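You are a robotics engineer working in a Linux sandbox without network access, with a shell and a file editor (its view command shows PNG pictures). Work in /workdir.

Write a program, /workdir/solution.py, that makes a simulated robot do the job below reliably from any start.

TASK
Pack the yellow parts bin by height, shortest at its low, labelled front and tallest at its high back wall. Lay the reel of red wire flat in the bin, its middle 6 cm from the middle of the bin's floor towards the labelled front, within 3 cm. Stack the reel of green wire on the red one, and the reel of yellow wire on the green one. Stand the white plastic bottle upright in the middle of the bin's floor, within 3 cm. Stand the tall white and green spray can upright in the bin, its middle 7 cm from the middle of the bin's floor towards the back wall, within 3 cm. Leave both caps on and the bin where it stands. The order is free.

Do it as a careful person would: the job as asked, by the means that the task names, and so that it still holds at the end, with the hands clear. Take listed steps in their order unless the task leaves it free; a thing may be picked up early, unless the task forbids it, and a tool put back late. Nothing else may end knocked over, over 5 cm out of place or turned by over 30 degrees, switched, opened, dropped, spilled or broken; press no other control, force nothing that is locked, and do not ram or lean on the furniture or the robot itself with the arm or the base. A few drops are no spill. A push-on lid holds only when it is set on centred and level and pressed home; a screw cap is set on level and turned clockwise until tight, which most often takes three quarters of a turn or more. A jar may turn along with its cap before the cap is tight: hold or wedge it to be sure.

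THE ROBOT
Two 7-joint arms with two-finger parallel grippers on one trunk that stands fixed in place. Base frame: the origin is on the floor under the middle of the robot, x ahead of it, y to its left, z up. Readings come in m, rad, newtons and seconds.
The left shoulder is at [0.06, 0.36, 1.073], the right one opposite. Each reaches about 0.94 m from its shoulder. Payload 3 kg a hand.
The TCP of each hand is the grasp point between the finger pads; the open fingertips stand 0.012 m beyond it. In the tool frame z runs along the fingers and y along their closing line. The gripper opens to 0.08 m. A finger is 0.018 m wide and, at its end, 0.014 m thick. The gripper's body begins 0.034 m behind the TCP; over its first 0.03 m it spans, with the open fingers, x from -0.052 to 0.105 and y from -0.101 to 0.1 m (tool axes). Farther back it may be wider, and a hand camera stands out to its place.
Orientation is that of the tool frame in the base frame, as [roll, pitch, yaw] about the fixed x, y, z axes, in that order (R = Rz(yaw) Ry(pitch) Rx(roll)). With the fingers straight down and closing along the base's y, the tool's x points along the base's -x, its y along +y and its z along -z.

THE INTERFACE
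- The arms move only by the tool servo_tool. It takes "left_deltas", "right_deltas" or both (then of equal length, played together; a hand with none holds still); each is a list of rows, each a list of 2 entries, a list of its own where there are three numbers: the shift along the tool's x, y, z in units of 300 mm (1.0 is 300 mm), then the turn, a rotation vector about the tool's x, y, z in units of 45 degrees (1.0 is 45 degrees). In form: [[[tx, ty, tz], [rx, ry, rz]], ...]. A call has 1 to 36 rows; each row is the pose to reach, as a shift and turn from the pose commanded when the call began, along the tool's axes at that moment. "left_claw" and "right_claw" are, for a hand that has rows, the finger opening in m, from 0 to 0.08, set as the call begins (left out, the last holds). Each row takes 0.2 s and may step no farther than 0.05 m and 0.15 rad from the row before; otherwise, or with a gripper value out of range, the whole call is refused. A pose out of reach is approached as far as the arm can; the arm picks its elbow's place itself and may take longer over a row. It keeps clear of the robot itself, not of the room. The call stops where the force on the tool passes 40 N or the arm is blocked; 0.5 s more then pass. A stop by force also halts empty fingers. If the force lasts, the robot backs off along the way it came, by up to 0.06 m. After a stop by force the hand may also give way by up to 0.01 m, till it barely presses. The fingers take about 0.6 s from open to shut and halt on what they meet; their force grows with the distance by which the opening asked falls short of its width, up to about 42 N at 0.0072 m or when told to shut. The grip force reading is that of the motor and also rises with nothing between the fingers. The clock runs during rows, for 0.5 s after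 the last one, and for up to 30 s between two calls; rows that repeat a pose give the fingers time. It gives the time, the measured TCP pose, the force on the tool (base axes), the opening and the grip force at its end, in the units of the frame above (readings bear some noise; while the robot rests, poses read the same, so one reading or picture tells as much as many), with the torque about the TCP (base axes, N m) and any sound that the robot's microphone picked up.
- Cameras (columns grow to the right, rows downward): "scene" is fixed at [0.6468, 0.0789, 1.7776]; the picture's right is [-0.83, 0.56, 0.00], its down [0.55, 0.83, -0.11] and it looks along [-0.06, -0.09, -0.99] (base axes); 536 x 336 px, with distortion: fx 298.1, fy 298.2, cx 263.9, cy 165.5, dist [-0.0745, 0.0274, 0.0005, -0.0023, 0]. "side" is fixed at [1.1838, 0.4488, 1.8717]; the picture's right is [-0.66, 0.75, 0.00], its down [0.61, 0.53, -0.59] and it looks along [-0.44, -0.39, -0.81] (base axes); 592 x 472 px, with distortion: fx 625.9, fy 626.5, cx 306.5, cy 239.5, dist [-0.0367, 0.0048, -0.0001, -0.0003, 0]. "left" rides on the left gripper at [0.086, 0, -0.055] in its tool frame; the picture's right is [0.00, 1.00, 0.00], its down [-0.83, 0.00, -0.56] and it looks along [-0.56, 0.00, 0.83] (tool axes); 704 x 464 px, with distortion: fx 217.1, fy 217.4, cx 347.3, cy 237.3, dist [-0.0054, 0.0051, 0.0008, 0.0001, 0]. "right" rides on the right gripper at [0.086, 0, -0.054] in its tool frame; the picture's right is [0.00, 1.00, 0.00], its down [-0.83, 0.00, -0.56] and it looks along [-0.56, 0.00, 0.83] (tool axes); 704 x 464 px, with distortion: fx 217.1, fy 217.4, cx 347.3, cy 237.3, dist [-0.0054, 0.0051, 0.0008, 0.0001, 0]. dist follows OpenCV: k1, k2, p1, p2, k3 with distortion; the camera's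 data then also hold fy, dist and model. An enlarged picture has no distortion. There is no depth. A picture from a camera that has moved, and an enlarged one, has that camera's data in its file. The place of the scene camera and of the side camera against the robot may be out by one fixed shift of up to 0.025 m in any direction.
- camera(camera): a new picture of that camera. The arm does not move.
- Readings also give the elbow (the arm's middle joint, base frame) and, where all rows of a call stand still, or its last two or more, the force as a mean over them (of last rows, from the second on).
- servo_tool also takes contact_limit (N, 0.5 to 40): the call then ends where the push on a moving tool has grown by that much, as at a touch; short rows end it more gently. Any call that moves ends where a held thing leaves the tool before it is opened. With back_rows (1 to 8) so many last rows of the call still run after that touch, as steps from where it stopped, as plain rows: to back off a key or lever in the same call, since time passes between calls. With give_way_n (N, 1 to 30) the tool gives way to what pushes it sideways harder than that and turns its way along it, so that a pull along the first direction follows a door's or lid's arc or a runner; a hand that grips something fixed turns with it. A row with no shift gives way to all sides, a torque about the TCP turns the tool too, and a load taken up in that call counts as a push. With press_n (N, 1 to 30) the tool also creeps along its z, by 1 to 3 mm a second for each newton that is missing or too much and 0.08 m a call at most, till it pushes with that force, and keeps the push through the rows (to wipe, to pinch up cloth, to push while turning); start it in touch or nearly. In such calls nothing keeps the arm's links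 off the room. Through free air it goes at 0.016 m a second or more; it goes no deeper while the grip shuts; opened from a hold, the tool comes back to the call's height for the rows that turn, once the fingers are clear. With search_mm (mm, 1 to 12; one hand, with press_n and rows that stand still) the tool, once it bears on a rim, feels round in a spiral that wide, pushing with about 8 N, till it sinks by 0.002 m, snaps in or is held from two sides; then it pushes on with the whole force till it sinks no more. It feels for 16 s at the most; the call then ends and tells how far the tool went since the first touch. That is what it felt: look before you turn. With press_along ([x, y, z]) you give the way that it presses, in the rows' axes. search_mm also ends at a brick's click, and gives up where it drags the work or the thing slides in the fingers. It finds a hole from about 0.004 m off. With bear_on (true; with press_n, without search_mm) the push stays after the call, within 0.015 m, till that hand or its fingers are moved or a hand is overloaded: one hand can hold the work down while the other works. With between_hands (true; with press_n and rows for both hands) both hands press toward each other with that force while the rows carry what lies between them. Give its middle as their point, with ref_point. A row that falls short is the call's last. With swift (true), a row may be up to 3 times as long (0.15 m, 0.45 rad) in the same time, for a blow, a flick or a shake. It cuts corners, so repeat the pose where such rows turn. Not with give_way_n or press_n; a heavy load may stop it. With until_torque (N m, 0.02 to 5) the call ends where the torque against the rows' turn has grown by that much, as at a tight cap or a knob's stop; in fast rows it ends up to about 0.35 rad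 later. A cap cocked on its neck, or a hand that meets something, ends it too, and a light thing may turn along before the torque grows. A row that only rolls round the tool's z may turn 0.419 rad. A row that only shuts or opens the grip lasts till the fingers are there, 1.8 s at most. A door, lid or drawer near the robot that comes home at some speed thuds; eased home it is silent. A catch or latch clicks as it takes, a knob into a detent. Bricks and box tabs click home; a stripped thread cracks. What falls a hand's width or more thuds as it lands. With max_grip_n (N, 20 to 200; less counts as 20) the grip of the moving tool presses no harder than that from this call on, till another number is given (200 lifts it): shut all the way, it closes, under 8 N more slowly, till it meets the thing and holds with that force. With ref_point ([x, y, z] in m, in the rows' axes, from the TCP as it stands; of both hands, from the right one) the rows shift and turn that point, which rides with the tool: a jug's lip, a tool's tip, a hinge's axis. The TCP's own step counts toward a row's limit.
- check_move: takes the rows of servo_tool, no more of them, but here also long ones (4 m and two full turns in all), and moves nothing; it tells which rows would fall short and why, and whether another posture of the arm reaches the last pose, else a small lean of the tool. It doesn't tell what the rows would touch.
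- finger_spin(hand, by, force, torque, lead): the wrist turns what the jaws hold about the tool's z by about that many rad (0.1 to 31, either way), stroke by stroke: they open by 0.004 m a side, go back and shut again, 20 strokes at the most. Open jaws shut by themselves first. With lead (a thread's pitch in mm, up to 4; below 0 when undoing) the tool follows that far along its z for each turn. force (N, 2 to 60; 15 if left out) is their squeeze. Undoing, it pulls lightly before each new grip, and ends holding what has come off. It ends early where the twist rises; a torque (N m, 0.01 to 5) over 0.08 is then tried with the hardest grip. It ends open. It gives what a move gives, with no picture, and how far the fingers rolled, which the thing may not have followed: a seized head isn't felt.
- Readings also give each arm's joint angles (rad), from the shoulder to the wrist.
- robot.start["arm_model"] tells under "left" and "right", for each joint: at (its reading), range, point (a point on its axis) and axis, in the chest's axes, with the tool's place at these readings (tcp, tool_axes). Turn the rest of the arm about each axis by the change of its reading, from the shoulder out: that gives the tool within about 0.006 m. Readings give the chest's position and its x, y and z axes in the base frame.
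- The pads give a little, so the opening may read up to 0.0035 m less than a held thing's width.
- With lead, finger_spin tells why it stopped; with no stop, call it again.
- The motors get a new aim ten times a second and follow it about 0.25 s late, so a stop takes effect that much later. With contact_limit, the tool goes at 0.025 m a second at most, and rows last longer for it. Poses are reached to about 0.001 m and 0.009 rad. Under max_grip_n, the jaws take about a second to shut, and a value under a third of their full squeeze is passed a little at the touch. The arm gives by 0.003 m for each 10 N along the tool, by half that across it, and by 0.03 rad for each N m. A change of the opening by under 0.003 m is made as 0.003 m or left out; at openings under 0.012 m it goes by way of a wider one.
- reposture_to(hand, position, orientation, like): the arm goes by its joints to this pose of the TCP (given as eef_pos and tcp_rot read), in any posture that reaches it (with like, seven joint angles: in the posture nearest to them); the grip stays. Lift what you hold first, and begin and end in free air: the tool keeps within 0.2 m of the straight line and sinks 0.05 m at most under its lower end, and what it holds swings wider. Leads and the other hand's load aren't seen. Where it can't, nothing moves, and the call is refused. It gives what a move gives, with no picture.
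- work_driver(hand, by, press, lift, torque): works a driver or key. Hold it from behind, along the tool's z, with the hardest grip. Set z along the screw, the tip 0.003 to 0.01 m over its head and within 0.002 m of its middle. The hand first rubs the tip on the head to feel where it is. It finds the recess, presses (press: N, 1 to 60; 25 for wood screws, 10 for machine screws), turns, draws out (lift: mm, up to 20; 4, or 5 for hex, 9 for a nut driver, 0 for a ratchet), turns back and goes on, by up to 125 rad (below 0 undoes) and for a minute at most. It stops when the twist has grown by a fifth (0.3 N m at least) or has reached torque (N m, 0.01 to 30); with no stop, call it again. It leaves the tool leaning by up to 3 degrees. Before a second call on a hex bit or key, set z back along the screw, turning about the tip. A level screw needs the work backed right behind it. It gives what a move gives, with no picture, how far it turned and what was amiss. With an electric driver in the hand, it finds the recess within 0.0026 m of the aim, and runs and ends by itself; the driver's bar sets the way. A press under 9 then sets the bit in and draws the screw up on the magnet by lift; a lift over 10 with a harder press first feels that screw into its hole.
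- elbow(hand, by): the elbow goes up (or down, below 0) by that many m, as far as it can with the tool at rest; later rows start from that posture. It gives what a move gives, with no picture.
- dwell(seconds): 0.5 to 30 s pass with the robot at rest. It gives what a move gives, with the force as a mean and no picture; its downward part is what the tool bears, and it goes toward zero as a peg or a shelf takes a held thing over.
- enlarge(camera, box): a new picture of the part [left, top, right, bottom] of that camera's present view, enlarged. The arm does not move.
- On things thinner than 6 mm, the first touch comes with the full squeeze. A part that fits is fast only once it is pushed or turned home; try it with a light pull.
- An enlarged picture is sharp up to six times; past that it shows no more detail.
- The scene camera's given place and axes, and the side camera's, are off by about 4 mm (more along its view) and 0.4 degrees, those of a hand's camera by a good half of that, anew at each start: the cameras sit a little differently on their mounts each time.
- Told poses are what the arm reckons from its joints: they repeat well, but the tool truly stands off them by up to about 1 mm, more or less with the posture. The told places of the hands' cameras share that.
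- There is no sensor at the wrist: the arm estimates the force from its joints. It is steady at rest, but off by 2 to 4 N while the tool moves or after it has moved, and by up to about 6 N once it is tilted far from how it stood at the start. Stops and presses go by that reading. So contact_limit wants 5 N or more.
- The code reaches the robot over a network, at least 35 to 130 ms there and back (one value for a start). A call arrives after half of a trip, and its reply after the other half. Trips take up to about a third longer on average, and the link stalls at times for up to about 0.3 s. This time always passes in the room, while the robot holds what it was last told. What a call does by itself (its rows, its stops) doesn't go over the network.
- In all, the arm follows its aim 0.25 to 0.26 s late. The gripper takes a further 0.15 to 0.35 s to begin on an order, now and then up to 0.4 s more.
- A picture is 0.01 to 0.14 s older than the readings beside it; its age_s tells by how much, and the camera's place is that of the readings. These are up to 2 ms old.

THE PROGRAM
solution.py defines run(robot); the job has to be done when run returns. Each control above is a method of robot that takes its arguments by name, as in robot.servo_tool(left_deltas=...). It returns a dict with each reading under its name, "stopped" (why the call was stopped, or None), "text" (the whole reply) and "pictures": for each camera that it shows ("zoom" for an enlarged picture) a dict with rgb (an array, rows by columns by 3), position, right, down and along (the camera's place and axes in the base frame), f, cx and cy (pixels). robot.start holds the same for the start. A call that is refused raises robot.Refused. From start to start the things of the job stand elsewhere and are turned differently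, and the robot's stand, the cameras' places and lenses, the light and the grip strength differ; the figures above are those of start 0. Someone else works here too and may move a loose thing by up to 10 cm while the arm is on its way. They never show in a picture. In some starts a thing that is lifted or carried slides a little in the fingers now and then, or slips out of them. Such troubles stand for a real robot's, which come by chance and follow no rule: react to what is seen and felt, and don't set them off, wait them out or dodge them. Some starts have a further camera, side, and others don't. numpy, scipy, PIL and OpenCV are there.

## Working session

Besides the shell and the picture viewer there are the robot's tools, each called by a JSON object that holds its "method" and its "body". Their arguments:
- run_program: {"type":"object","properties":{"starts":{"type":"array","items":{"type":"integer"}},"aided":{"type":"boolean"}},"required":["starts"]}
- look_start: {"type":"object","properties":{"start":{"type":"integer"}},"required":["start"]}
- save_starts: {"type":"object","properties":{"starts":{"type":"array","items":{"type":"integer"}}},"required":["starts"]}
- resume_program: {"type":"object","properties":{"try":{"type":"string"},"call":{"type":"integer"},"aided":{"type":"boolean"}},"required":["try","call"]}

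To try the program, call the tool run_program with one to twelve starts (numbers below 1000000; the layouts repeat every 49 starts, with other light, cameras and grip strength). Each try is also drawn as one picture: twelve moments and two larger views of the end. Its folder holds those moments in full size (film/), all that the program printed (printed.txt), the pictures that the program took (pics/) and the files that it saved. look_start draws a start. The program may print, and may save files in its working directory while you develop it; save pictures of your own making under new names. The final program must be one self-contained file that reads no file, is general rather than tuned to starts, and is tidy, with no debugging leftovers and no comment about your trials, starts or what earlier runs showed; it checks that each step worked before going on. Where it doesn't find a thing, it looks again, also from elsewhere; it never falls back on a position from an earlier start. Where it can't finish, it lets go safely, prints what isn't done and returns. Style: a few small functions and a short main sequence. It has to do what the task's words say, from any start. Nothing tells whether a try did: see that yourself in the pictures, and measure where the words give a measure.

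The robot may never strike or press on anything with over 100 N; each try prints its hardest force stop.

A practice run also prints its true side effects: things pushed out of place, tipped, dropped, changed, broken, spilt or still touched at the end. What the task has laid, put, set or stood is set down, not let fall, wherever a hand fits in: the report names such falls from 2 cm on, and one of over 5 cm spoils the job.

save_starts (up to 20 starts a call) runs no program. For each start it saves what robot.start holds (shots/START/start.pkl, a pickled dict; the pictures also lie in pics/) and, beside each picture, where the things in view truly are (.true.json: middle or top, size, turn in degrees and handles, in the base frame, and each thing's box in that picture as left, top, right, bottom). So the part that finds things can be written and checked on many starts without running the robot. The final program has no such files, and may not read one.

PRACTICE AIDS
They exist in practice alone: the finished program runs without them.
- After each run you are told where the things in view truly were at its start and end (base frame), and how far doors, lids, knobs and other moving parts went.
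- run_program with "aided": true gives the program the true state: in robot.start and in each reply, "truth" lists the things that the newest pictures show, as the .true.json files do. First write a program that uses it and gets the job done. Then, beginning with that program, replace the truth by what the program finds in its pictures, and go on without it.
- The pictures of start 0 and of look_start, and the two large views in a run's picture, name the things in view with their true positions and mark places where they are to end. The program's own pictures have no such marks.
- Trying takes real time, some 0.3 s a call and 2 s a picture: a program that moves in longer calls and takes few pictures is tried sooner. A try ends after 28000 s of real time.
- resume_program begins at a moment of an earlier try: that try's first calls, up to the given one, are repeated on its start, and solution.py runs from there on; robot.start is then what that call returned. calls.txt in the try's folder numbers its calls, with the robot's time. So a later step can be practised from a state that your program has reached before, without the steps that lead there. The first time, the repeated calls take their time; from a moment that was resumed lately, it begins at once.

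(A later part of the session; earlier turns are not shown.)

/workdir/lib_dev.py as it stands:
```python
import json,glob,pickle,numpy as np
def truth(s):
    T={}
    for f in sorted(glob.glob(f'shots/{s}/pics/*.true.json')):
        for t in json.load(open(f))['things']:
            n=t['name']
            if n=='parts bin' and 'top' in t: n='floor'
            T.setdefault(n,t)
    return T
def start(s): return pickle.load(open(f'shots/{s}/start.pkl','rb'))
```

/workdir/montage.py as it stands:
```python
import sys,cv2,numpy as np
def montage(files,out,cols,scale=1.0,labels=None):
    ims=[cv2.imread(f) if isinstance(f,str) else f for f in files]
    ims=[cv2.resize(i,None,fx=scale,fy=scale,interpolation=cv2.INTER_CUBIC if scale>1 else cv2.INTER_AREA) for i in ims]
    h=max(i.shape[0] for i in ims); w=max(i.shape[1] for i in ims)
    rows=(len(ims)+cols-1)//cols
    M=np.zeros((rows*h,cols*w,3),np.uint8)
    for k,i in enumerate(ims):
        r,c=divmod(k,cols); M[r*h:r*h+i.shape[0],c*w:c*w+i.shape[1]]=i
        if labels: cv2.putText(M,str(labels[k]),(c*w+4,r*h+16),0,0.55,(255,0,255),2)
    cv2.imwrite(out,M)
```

View /workdir/dev/m0.png

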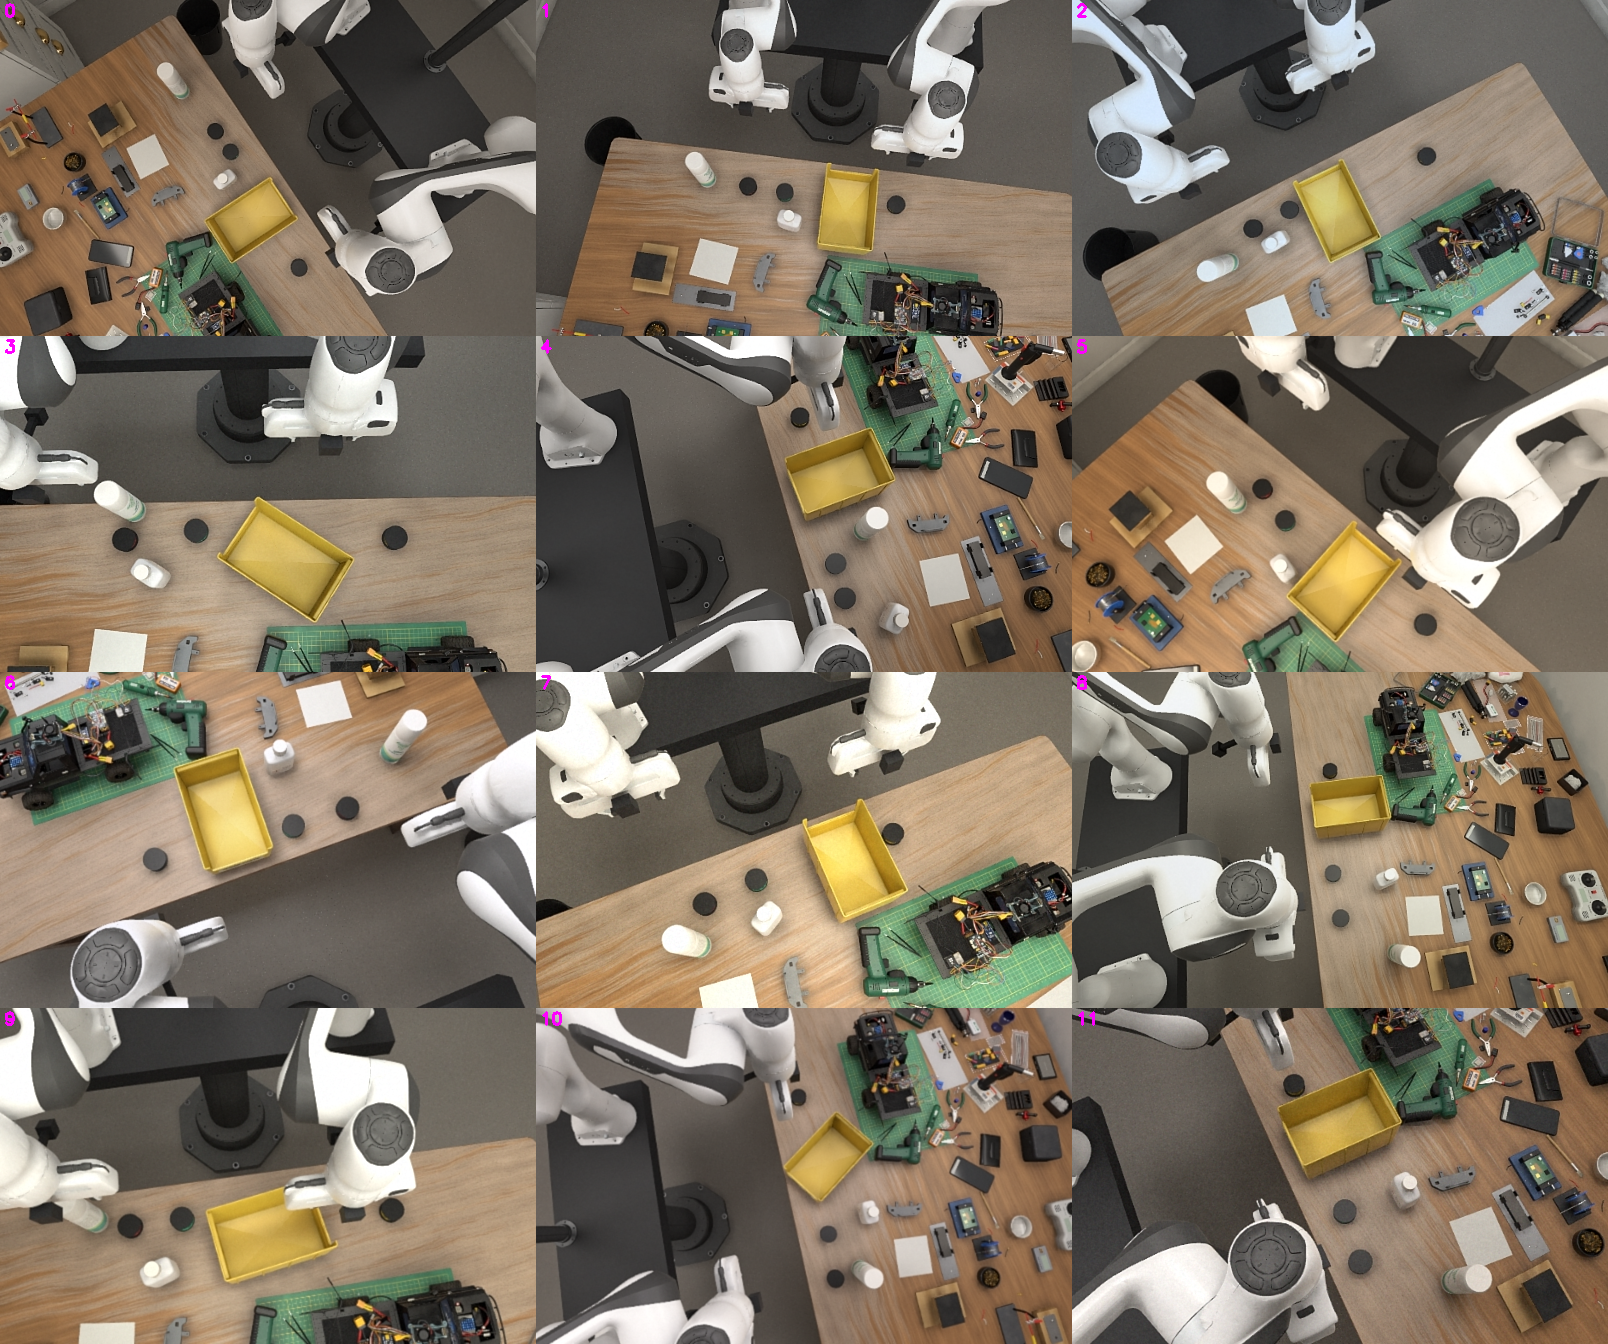

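View /workdir/dev/m1.png

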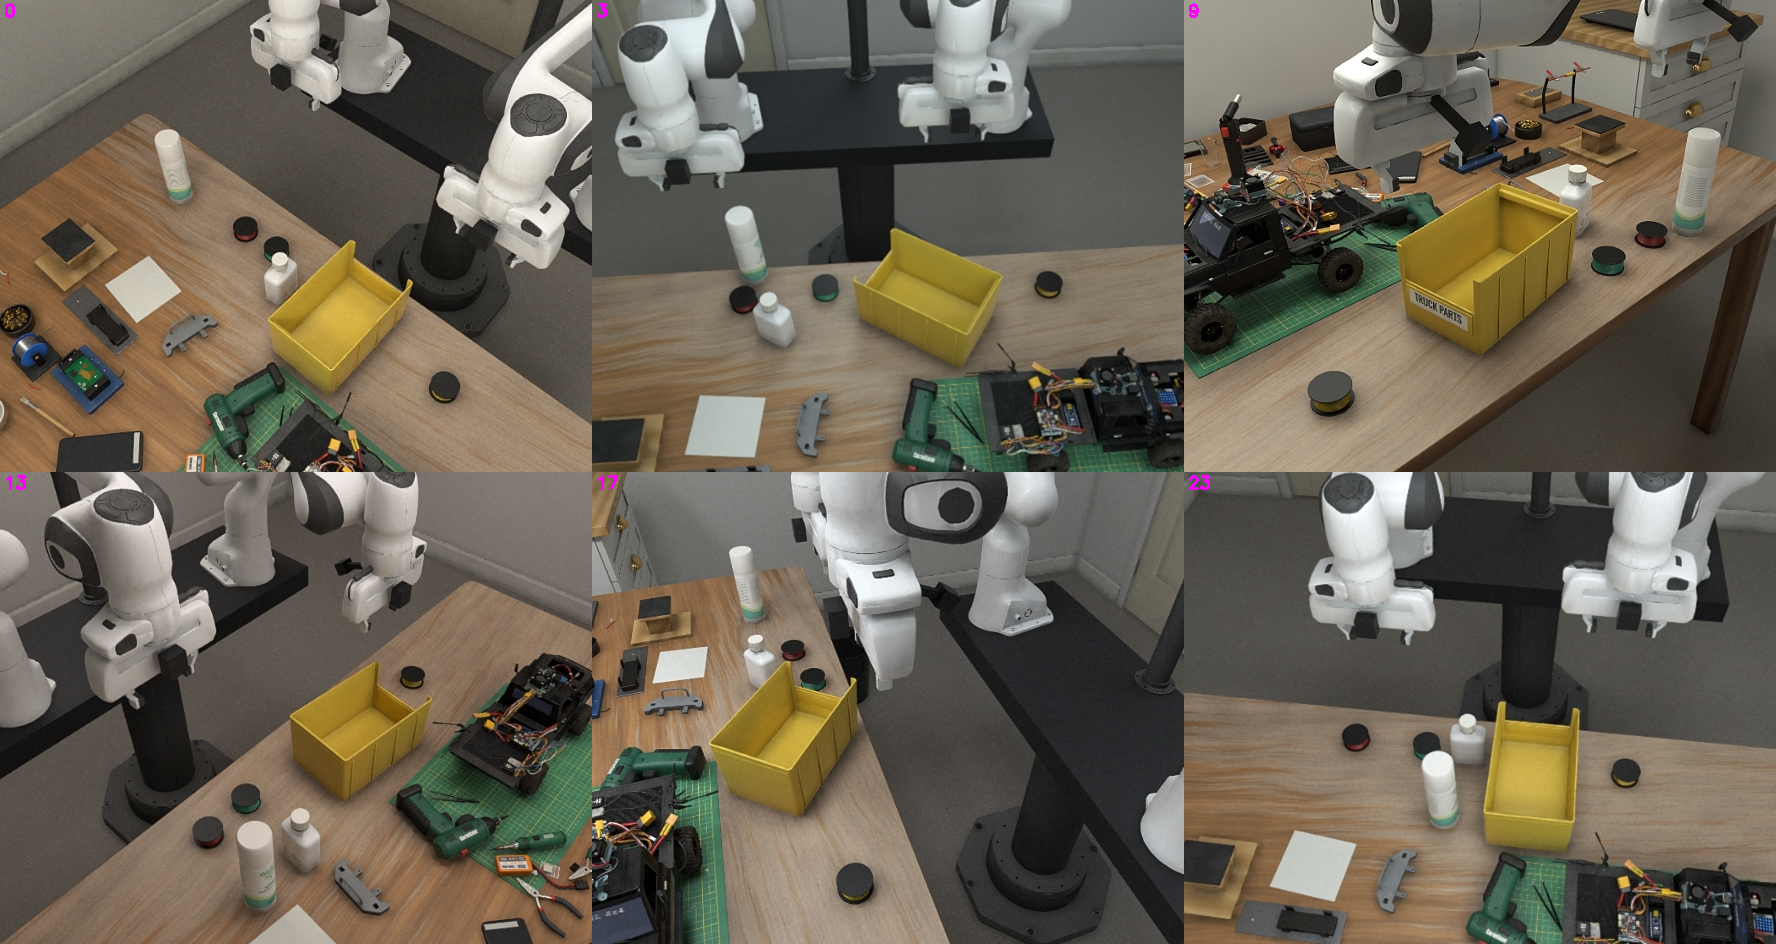

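```bash
cd /workdir; python3 -c "
from lib_dev import *
for s in range(39):
    p=start(s)['pictures']['side']; print(s,p['position'],p['along'],p['f'])
" | head -40
cat > base.py <<'E'
import numpy as np, cv2, pickle
from scipy.spatial.transform import Rotation as Rot

def down(yaw=0.0, pitch=0.0):
    """yaw 0: camera toward robot. pitch>0: camera side rises"""
    return Rot.from_euler('z', yaw) * Rot.from_euler('y', np.pi) * Rot.from_euler('y', pitch)

class Bot:
    def __init__(s, robot):
        s.r = robot; s.last = robot.start
    def pose(s, h):
        return np.array(s.last[h+'_eef_pos']), Rot.from_euler('xyz', s.last[h+'_tcp_rot'])
    def move(s, h, p=None, R=None, claw=None, step=0.04, turn=0.14, hold=0, **kw):
        p0, R0 = s.pose(h)
        p = p0 if p is None else np.array(p, float); R = R0 if R is None else R
        while True:
            p0, R0 = s.pose(h)
            d = R0.inv().apply(p - p0); w = (R0.inv()*R).as_rotvec()
            n = max(1, int(np.ceil(max(np.linalg.norm(d)/step, np.linalg.norm(w)/turn))))
            m = min(n, 36-hold)
            rows = [[list(d*k/n/0.3), list(w*k/n/(np.pi/4))] for k in range(1, m+1)]
            rows += [rows[-1]]*hold
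            a = {h+'_deltas': rows}
            if claw is not None: a[h+'_claw'] = claw
            s.last = s.r.servo_tool(**a, **kw)
            if m == n or s.last['stopped']: break
        if s.last['stopped']: print('STOP', s.last['stopped'])
        return s.last
    def err(s,h,p,R):
        p0,R0=s.pose(h); return np.round(p0-p,4), round(float((R0.inv()*R).magnitude()),3)
def project(cam, P):
    P=np.atleast_2d(P)-cam['position']
    X=np.stack([P@cam['right'],P@cam['down'],P@cam['along']],1)
    K=np.array([[cam['f'],0,cam['cx']],[0,cam.get('fy',cam['f']),cam['cy']],[0,0,1]])
    return cv2.projectPoints(X,np.zeros(3),np.zeros(3),K,np.array(cam.get('dist',np.zeros(5)),float))[0][:,0]
E
```

```text
0 [1.1838 0.4488 1.8717] [-0.4431 -0.3907 -0.8069] 625.9
1 [0.9622 0.5046 1.3987] [-0.4544 -0.6131 -0.6462] 590.0
2 [ 1.475  -0.0991  1.8052] [-0.6589  0.0226 -0.7519] 625.9
3 [ 1.3852 -0.0185  1.8056] [-0.6493  0.0434 -0.7593] 625.9
4 [ 1.4978 -0.0725  1.6815] [-0.7451 -0.0192 -0.6667] 625.9
5 [0.1274 0.5659 1.3426] [ 0.524  -0.6443 -0.557 ] 574.5
6 [1.4801 0.0187 1.7442] [-0.6938 -0.1207 -0.71  ] 625.9
7 [1.0055 0.447  1.4134] [-0.527  -0.541  -0.6554] 539.3
8 [1.3846 0.6802 1.5251] [-0.6134 -0.5854 -0.5302] 625.9
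9 [0.0918 0.5778 1.3425] [ 0.622  -0.5827 -0.5231] 625.9
10 [1.2228 0.3961 1.3596] [-0.7    -0.4537 -0.5515] 516.1
11 [0.3178 0.5894 1.406 ] [ 0.2842 -0.714  -0.6398] 556.1
12 [0.0943 0.8544 1.6267] [ 0.4469 -0.6429 -0.6221] 625.9
13 [ 1.1933 -0.6861  1.7155] [-0.4733  0.5267 -0.7061] 625.9
14 [1.1293 0.6228 1.7947] [-0.4615 -0.4637 -0.7563] 625.9
15 [ 0.8733 -0.5478  1.579 ] [-0.2691  0.5219 -0.8095] 415.1
16 [1.2413 0.3958 1.8568] [-0.4736 -0.4049 -0.7822] 625.9
17 [0.6644 0.6448 1.4571] [-0.2266 -0.7028 -0.6743] 501.7
18 [0.6168 0.4073 1.5349] [ 0.07   -0.6105 -0.7889] 505.2
19 [ 0.804  -0.4993  1.4621] [-0.3088  0.5948 -0.7422] 485.0
20 [0.9767 0.5168 1.4589] [-0.4811 -0.5324 -0.6965] 523.9
21 [0.876  0.5536 1.3805] [-0.3888 -0.6818 -0.6196] 541.5
22 [ 1.1293 -0.4893  1.4549] [-0.5029  0.5222 -0.6887] 503.5
23 [1.3672 0.0439 1.8104] [-0.5991 -0.0691 -0.7977] 625.9
24 [1.0572 0.381  1.401 ] [-0.5627 -0.5611 -0.6071] 504.1
25 [1.009  0.5325 1.4762] [-0.4732 -0.5402 -0.6959] 551.4
26 [0.915  0.5677 1.4231] [-0.398  -0.6444 -0.653 ] 524.0
27 [0.2733 0.5701 1.4198] [ 0.3632 -0.6551 -0.6625] 606.4
28 [ 1.1919 -0.6543  1.7468] [-0.462   0.5202 -0.7183] 625.9
29 [ 1.0593 -0.3182  1.5013] [-0.5062  0.4367 -0.7437] 519.0
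30 [0.2343 0.5705 1.3891] [ 0.3597 -0.6965 -0.6209] 528.5
31 [1.2008 0.0021 1.522 ] [-0.6614 -0.1504 -0.7348] 486.3
32 [1.1505 1.0595 1.8368] [-0.3332 -0.7285 -0.5986] 625.9
33 [1.1968 0.3232 1.515 ] [-0.6574 -0.2894 -0.6958] 478.9
34 [ 1.132  -0.1353  1.5646] [-0.6084  0.0662 -0.7908] 551.9
35 [ 1.1938 -0.218   1.5626] [-0.6906  0.1361 -0.7103] 466.4
36 [0.2911 0.6152 1.3572] [ 0.2811 -0.7668 -0.5771] 532.9
37 [ 0.8782 -0.4143  1.5924] [-0.2151  0.4821 -0.8493] 434.2
38 [ 1.3703 -0.0206  1.4746] [-0.7622 -0.0325 -0.6465] 455.2
```

```bash
cd /workdir; cat base.py > solution.py; cat >> solution.py <<'E'
def run(robot):
    b=Bot(robot); out={}
    cam=robot.start['pictures']['side']
    def zoom(name,P,half,camera='side'):
        c=robot.start['pictures'][camera]
        u,v=project(c,P)[0]
        r=robot.enlarge(camera=camera,box=[int(u-half),int(v-half),int(u+half),int(v+half)])
        out[name]=(r['pictures']['zoom'],dict(b.last,pictures=None))
    b.move('left',[0.45,0.35,1.1])
    zoom('bin',[0.76,0.05,0.82],100)
    zoom('reel',[0.712,0.202,0.772],35)
    zoom('bottle',[0.809,-0.113,0.83],55)
    zoom('can',[0.705,-0.387,0.85],60)
    a,rt,dn=cam['along'],cam['right'],cam['down']
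    P=cam['position']+0.5*a+0.04*dn
    for name,(x,y) in dict(prof=(-rt,None),face=(a,None),prof2=(rt,None)).items():
        z=dn; y=np.cross(z,x)
        R=Rot.from_matrix(np.stack([x,y,z],1))
        try:
            b.last=robot.reposture_to(hand='left',position=list(P),orientation=list(R.as_euler('xyz')))
        except robot.Refused as e:
            print(name,e); continue
        print(name,b.err('left',P,R),b.last['text'])
        zoom(name,P-0.06*z,170)
    pickle.dump(out,open('geo.pkl','wb'))
E
```

```text
(no output)
```

{"method": "run_program", "body": {"starts": [1], "aided": true}}

```text
start 1: the program ran to its end; ended at 17 s after 11 calls; force stops 0; side effects: none; picture: runs/003_start1/film.png
truly, at the start (base frame, m): red wire reel middle [0.713, -0.256, 0.772], turned 44.0 degrees; parts bin top [0.76, 0.05, 0.764], turned -90.0 degrees; green wire reel middle [0.717, -0.141, 0.772], turned -9.0 degrees; yellow wire reel middle [0.712, 0.202, 0.772], turned -117.0 degrees; alcohol bottle middle [0.809, -0.113, 0.818], turned -101.0 degrees; activator can middle [0.705, -0.387, 0.837], turned 170.0 degrees; can cap middle [0.705, -0.387, 0.92], turned 170.0 degrees; parts bin middle [0.76, 0.05, 0.822], turned -90.0 degrees; lid middle [0.809, -0.113, 0.87], turned -101.0 degrees; radio aerial middle [0.923, 0.173, 0.859], turned to 0.6 degrees (shut -45.0, open 3.0); motor lead middle [0.947, 0.235, 0.863], turned to -0.0 degrees (shut 0.0, open 60.0); battery socket middle [0.971, 0.207, 0.869], turned to 0.0 degrees (shut -25.0, open 0.0); video lead middle [0.999, 0.261, 0.935], turned to 0.0 degrees (shut -50.0, open 50.0); video loom middle [0.987, 0.249, 0.898], turned to -0.0 degrees (shut -25.0, open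 25.0); cooling fan middle [1.0, 0.297, 0.946], turned to 0.0 degrees (shut 0.0, open 360.0); rear wheel middle [0.932, 0.218, 0.796], turned to 0.0 degrees (shut 0.0, open 360.0)
truly, at the end (base frame, m): red wire reel middle [0.713, -0.256, 0.772], turned 44.0 degrees; parts bin top [0.76, 0.05, 0.764], turned -90.0 degrees; green wire reel middle [0.717, -0.141, 0.772], turned -9.0 degrees; yellow wire reel middle [0.712, 0.202, 0.772], turned -117.0 degrees; alcohol bottle middle [0.809, -0.113, 0.818], turned -101.0 degrees; activator can middle [0.705, -0.387, 0.837], turned 170.0 degrees; can cap middle [0.705, -0.387, 0.92], turned 170.0 degrees; radio aerial middle [0.923, 0.173, 0.859], turned to 0.6 degrees (shut -45.0, open 3.0); motor lead middle [0.947, 0.235, 0.863], turned to -0.0 degrees (shut 0.0, open 60.0); video lead middle [0.999, 0.261, 0.935], turned to 0.0 degrees (shut -50.0, open 50.0); cooling fan middle [1.0, 0.297, 0.946], turned to 0.0 degrees (shut 0.0, open 360.0); video loom middle [0.987, 0.249, 0.898], turned to -0.0 degrees (shut -25.0, open 25.0); battery socket middle [0.971, 0.207, 0.869], turned to 0.0 degrees (shut -25.0, open 0.0); video aerial middle [1.017, 0.298, 0.961], turned to 0.0 degrees (shut -50.0, open 50.0); cab door middle [0.941, 0.342, 0.862], turned to 0.0 degrees (shut 0.0, open 65.0); parts bin middle [0.76, 0.05, 0.822], turned -90.0 degrees
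truly, parts that move: radio aerial turns from -45 (shut) to 3 (open) degrees: 0.6 at the start, 0.6 to 0.6 on the way, 0.6 at the end; motor lead turns from 0 (shut) to 60 (open) degrees: -0 at the start, -0 to -0 on the way, -0 at the end; battery socket turns from -25 (shut) to 0 (open) degrees: 0 at the start, 0 to 0 on the way, 0 at the end; video lead turns from -50 (shut) to 50 (open) degrees: 0 at the start, 0 to 0 on the way, 0 at the end; video loom turns from -25 (shut) to 25 (open) degrees: -0 at the start, -0 to -0 on the way, -0 at the end; cooling fan turns from 0 (shut) to 360 (open) degrees: 0 at the start, 0 to 0 on the way, 0 at the end; rear wheel turns from 0 (shut) to 360 (open) degrees: 0 at the start, 0 to 0 on the way, 0 at the end; video aerial turns from -50 (shut) to 50 (open) degrees: 0 at the start, 0 to 0 on the way, 0 at the end
prof (array([ 0.0003, -0.0003, -0.0002]), 0.004) t: 7.3
left_eef_pos: [0.7507, 0.2185, 1.0449]
left_tcp_rot: [-2.437, -0.002, -0.64]
left_force: [0.8, 2.3, -0.5]
left_torque: [-0.17, 0.03, 0.01]
left_finger_gap: 0.08
left_grip_force: 0.0
left_joint angles: [0.155, 0.426, 0.213, 1.662, -0.918, 1.038, -2.958]
left_elbow: [0.2588, 0.311, 1.327]
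right_eef_pos: [0.5541, -0.2461, 1.0119]
right_tcp_rot: [-3.142, 0.0, 3.14]
right_force: [-0.2, 0.1, -0.2]
right_torque: [-0.12, -0.1, -0.05]
right_finger_gap: 0.08
right_grip_force: 0.0
right_joint angles: [0.143, -0.049, 0.082, 2.29, 0.005, 0.901, 0.223]
right_elbow: [0.1251, -0.3442, 1.393]
chest position: [-0.0002, 0.0, 1.073]
chest axes: [[1.0, 0.0, 0.0001], [0.0, 1.0, 0.0], [-0.0001, 0.0, 1.0]]
face (array([ 0.0005, -0.0003, -0.0002]), 0.002) t: 14.1
left_eef_pos: [0.7509, 0.2185, 1.0449]
left_tcp_rot: [-3.141, 0.703, -2.21]
left_force: [-0.7, -0.1, -0.4]
left_torque: [-0.12, -0.28, -0.17]
left_finger_gap: 0.08
left_grip_force: 0.0
left_joint angles: [0.984, 0.541, -0.787, 1.705, -0.394, 0.833, 1.489]
left_elbow: [0.226, 0.215, 1.3139]
right_eef_pos: [0.5542, -0.2461, 1.0118]
right_tcp_rot: [-3.142, 0.0, 3.14]
right_force: [-0.2, -0.1, 0.1]
right_torque: [0.02, -0.08, -0.02]
right_finger_gap: 0.08
right_grip_force: 0.1
right_joint angles: [0.143, -0.049, 0.082, 2.29, 0.005, 0.901, 0.223]
right_elbow: [0.1251, -0.3442, 1.393]
chest position: [-0.0001, 0.0, 1.073]
chest axes: [[1.0, 0.0, 0.0], [0.0, 1.0, 0.0], [0.0, 0.0, 1.0]]
prof2 (array([ 0.0002, -0.0001,  0.0001]), 0.002) t: 16.7
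left_eef_pos: [0.7506, 0.2187, 1.0452]
left_tcp_rot: [2.44, -0.002, 2.504]
left_force: [-0.5, -0.1, 0.6]
left_torque: [-0.06, 0.05, -0.23]
left_finger_gap: 0.08
left_grip_force: 0.0
left_joint angles: [0.304, 0.419, 0.035, 1.665, -0.84, 1.005, 0.147]
left_elbow: [0.2539, 0.296, 1.3278]
right_eef_pos: [0.5542, -0.246, 1.0119]
right_tcp_rot: [-3.142, 0.0, 3.14]
right_force: [1.7, -1.4, -1.5]
right_torque: [0.16, 0.12, 0.0]
right_finger_gap: 0.08
right_grip_force: 0.0
right_joint angles: [0.143, -0.049, 0.084, 2.29, 0.005, 0.901, 0.223]
right_elbow: [0.1251, -0.3442, 1.393]
chest position: [-0.0001, 0.0, 1.073]
chest axes: [[1.0, 0.0, 0.0], [0.0, 1.0, 0.0], [0.0, 0.0, 1.0]]
```

```bash
cd /workdir; ls -R runs/003_start1 | head -60; cat runs/003_start1/calls.txt; python3 -c "
import pickle,cv2
from montage import *
o=pickle.load(open('runs/003_start1/geo.pkl','rb'))
for k,(p,r) in o.items(): print(k,{a:(b if a!='rgb' else b.shape) for a,b in p.items()})
montage([o[k][0]['rgb'][:,:,::-1].copy() for k in ['bin','reel','bottle','can']],'dev/m0.png',2)
montage([o[k][0]['rgb'][:,:,::-1].copy() for k in ['prof','face','prof2']],'dev/m1.png',3)
"
```

```text
runs/003_start1:
calls.txt
film
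film.png
geo.pkl
pics
printed.txt
solution.py

runs/003_start1/film:
00_0s.png
01_0s.png
02_7s.png
03_7s.png
04_7s.png
05_7s.png
06_14s.png
07_14s.png
08_14s.png
09_14s.png
10_17s.png
11_17s.png

runs/003_start1/pics:
000_left.json
000_left.png
000_right.json
000_right.png
000_scene.json
000_scene.png
000_side.json
000_side.png
002_zoom.json
002_zoom.png
003_zoom.json
003_zoom.png
004_zoom.json
004_zoom.png
005_zoom.json
005_zoom.png
008_zoom.json
008_zoom.png
011_zoom.json
011_zoom.png
013_zoom.json
013_zoom.png
1 2.1 s servo_tool
2 2.2 s enlarge
3 2.3 s enlarge
4 2.4 s enlarge
5 2.5 s enlarge
6 7.3 s reposture_to
7 7.3 s enlarge
8 14.1 s reposture_to
9 14.1 s enlarge
10 16.7 s reposture_to
11 16.8 s enlarge
bin {'position': array([0.9622, 0.5046, 1.3987]), 'right': array([-0.8034,  0.5954,  0.    ]), 'down': array([ 0.3848,  0.5192, -0.7632]), 'along': array([-0.4544, -0.6131, -0.6462]), 'f': 1395.5, 'cx': 502.1, 'cy': -1.3, 'age_s': 0.111, 'rgb': (476, 592, 3)}
reel {'position': array([0.9622, 0.5046, 1.3987]), 'right': array([-0.8034,  0.5954,  0.    ]), 'down': array([ 0.3848,  0.5192, -0.7632]), 'along': array([-0.4544, -0.6131, -0.6462]), 'f': 3969.4, 'cx': 184.0, 'cy': -1027.7, 'age_s': 0.082, 'rgb': (476, 592, 3)}
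bottle {'position': array([0.9622, 0.5046, 1.3987]), 'right': array([-0.8034,  0.5954,  0.    ]), 'down': array([ 0.3848,  0.5192, -0.7632]), 'along': array([-0.4544, -0.6131, -0.6462]), 'f': 2540.9, 'cx': 1059.4, 'cy': 71.3, 'age_s': 0.095, 'rgb': (476, 592, 3)}
can {'position': array([0.9622, 0.5046, 1.3987]), 'right': array([-0.8034,  0.5954,  0.    ]), 'down': array([ 0.3848,  0.5192, -0.7632]), 'along': array([-0.4544, -0.6131, -0.6462]), 'f': 2322.2, 'cx': 1038.2, 'cy': 568.7, 'age_s': 0.109, 'rgb': (476, 592, 3)}
prof {'position': array([0.9622, 0.5046, 1.3987]), 'right': array([-0.8034,  0.5954,  0.    ]), 'down': array([ 0.3848,  0.5192, -0.7632]), 'along': array([-0.4544, -0.6131, -0.6462]), 'f': 822.0, 'cx': 296.5, 'cy': 272.5, 'age_s': 0.085, 'rgb': (476, 592, 3)}
face {'position': array([0.9622, 0.5046, 1.3987]), 'right': array([-0.8034,  0.5954,  0.    ]), 'down': array([ 0.3848,  0.5192, -0.7632]), 'along': array([-0.4544, -0.6131, -0.6462]), 'f': 822.0, 'cx': 296.5, 'cy': 272.5, 'age_s': 0.111, 'rgb': (476, 592, 3)}
prof2 {'position': array([0.9622, 0.5046, 1.3987]), 'right': array([-0.8034,  0.5954,  0.    ]), 'down': array([ 0.3848,  0.5192, -0.7632]), 'along': array([-0.4544, -0.6131, -0.6462]), 'f': 822.0, 'cx': 296.5, 'cy': 272.5, 'age_s': 0.085, 'rgb': (476, 592, 3)}
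```

View /workdir/dev/m0.png

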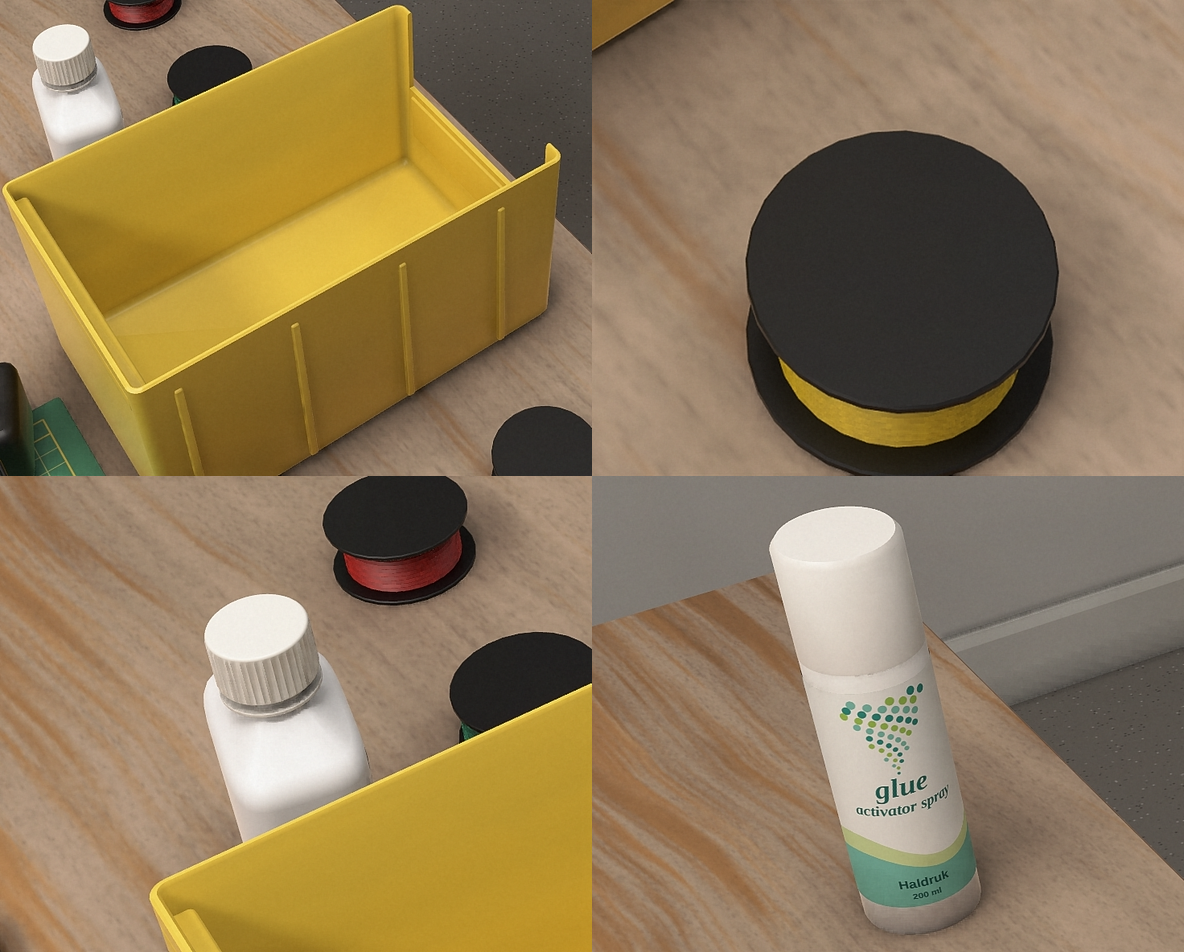

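View /workdir/dev/m1.png

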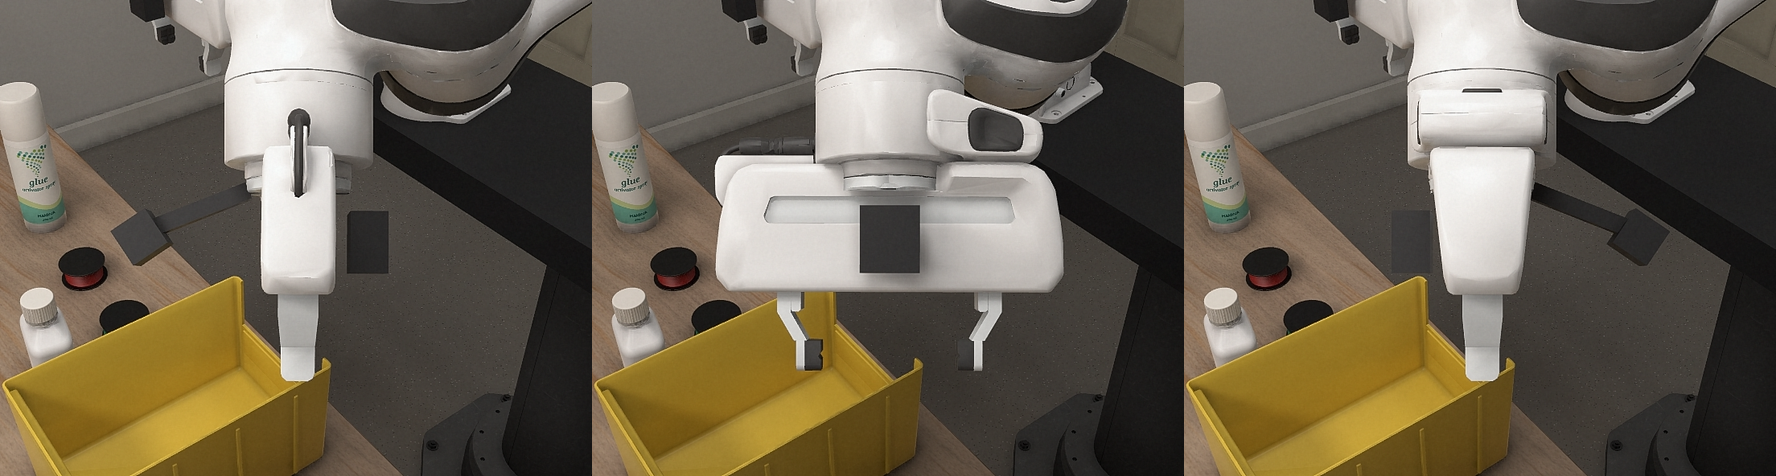

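```bash
cd /workdir; cat > g1.py <<'E'
import pickle,cv2,numpy as np
from base import *
from montage import *
o=pickle.load(open('runs/003_start1/geo.pkl','rb'))
ims=[]
for k,ax in [('prof',0),('face',1)]:
    p,r=o[k]; P=np.array(r['left_eef_pos']);R=Rot.from_euler('xyz',r['left_tcp_rot'])
    # rectify in the tool's mid-plane
    s=0.0003
    a=np.arange(-0.125,0.125,s); z=np.arange(-0.2,0.03,s)
    A,Z=np.meshgrid(a,z); T=np.zeros(A.shape+(3,)); T[...,ax]=A; T[...,2]=Z
    uv=project(p,R.apply(T.reshape(-1,3))+P).reshape(A.shape+(2,)).astype(np.float32)
    im=cv2.remap(p['rgb'][:,:,::-1].copy(),uv[...,0],uv[...,1],cv2.INTER_CUBIC)
    for t in range(-120,121,20):
        x=int((t/1000+0.125)/s); cv2.line(im,(x,0),(x,im.shape[0]),(0,255,0),1); cv2.putText(im,str(t),(x+2,12),0,0.4,(0,0,255),1)
    for t in range(-200,30,20):
        y=int((t/1000+0.2)/s); cv2.line(im,(0,y),(im.shape[1],y),(0,255,0),1); cv2.putText(im,str(t),(2,y-2),0,0.4,(0,0,255),1)
    ims.append(im)
montage(ims,'dev/m1.png',2)
E
python3 g1.py
```

```text
(no output)
```

View /workdir/dev/m1.png

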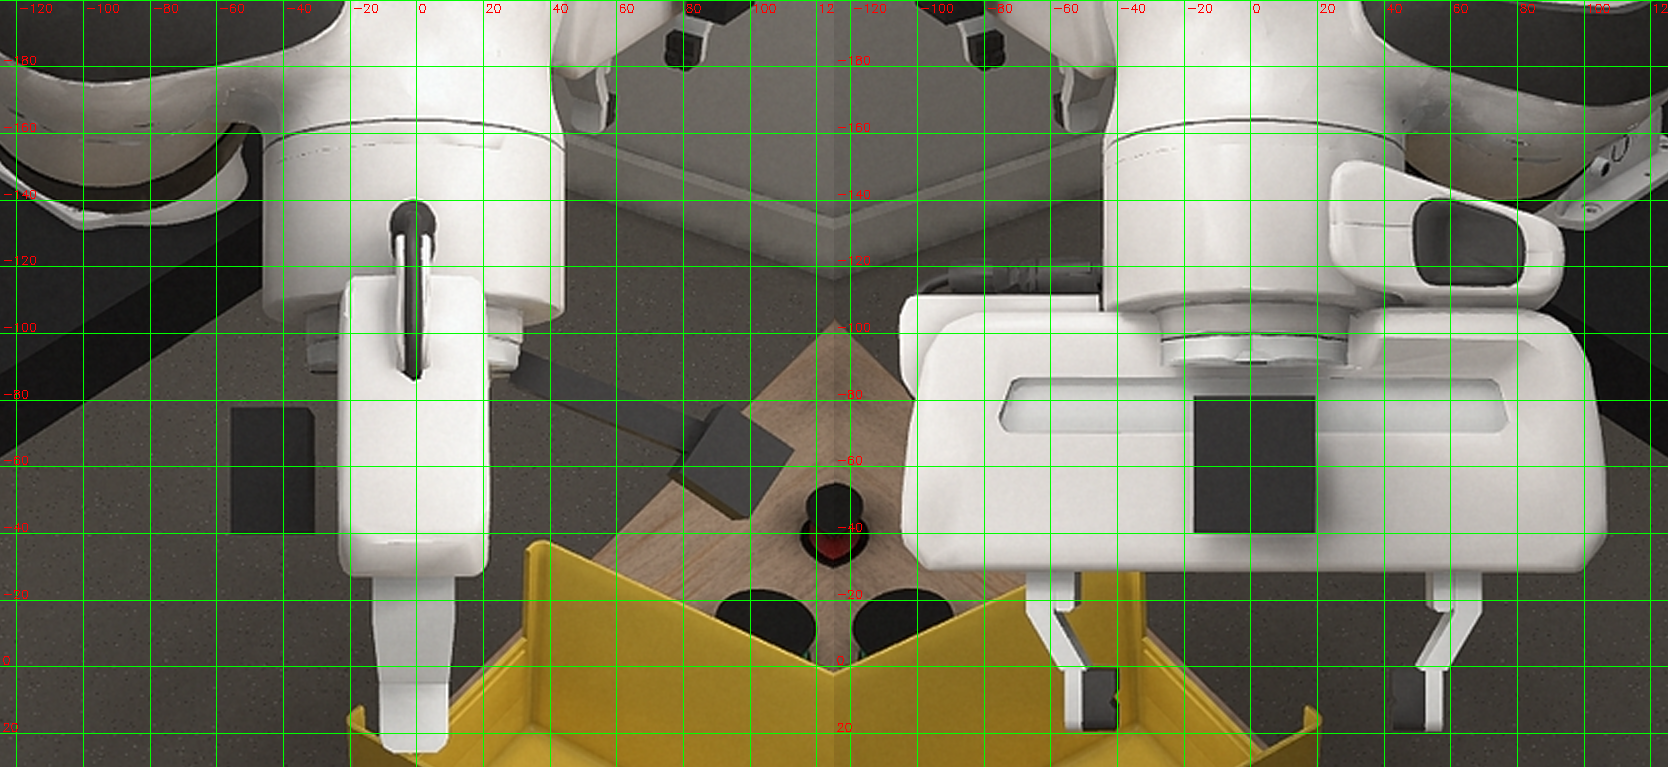

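```bash
cd /workdir; cat > g2.py <<'E'
import pickle,cv2,numpy as np
from base import *
from montage import *
from scipy.optimize import least_squares
o=pickle.load(open('runs/003_start1/geo.pkl','rb'))
def ray(p,u,v):
    return p['along']+p['right']*(u-p['cx'])/p['f']+p['down']*(v-p['cy'])/p['f']
def hit(p,u,v,z,d=0):
    r=ray(p,u,v); c=p['position']+d
    return c+r*(z-c[2])/r[2]
# camera shift from reel top centres and cap tops
obs=[('reel',902-592,271,[0.712,0.202,0.784]),('bottle',256,627-476,[0.809,-0.113,0.879]),('bottle',395,513-476,[0.713,-0.256,0.784]),('can',832-592,533-476,[0.705,-0.387,0.945])]
def res(d): return np.concatenate([(project(o[k][0],np.array(P)-d)[0]-[u,v])/o[k][0]['f']*0.8 for k,u,v,P in obs])
s=least_squares(res,np.zeros(3)); print(s.x,np.round(s.fun,4))
d=s.x
p=o['bin'][0]
ims=[]
for z in [0.885,0.825,0.764]:
    sc=0.0003
    a=np.arange(-0.13,0.13,sc); b=np.arange(-0.09,0.09,sc)
    A,B=np.meshgrid(a,b); T=np.stack([0.76+A,0.05-B,np.full_like(A,z)],-1)
    uv=project(p,T.reshape(-1,3)-d).reshape(A.shape+(2,)).astype(np.float32)
    im=cv2.remap(p['rgb'][:,:,::-1].copy(),uv[...,0],uv[...,1],cv2.INTER_CUBIC)
    for t in range(-120,121,20):
        x=int((t/1000+0.13)/sc); cv2.line(im,(x,0),(x,im.shape[0]),(255,0,0),1); cv2.putText(im,str(t),(x+2,12),0,0.4,(0,0,255),1)
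    for t in range(-80,90,20):
        y=int((t/1000+0.09)/sc); cv2.line(im,(0,y),(im.shape[1],y),(255,0,0),1); cv2.putText(im,str(t),(2,y-2),0,0.4,(0,0,255),1)
    ims.append(im)
montage(ims[:2],'dev/m1.png',2)
E
python3 g2.py
```

```text
[-0.00854942 -0.01275623 -0.00286837] [-0.0001  0.0001 -0.0003  0.0006 -0.0001 -0.0008  0.0006 -0.0001]
```

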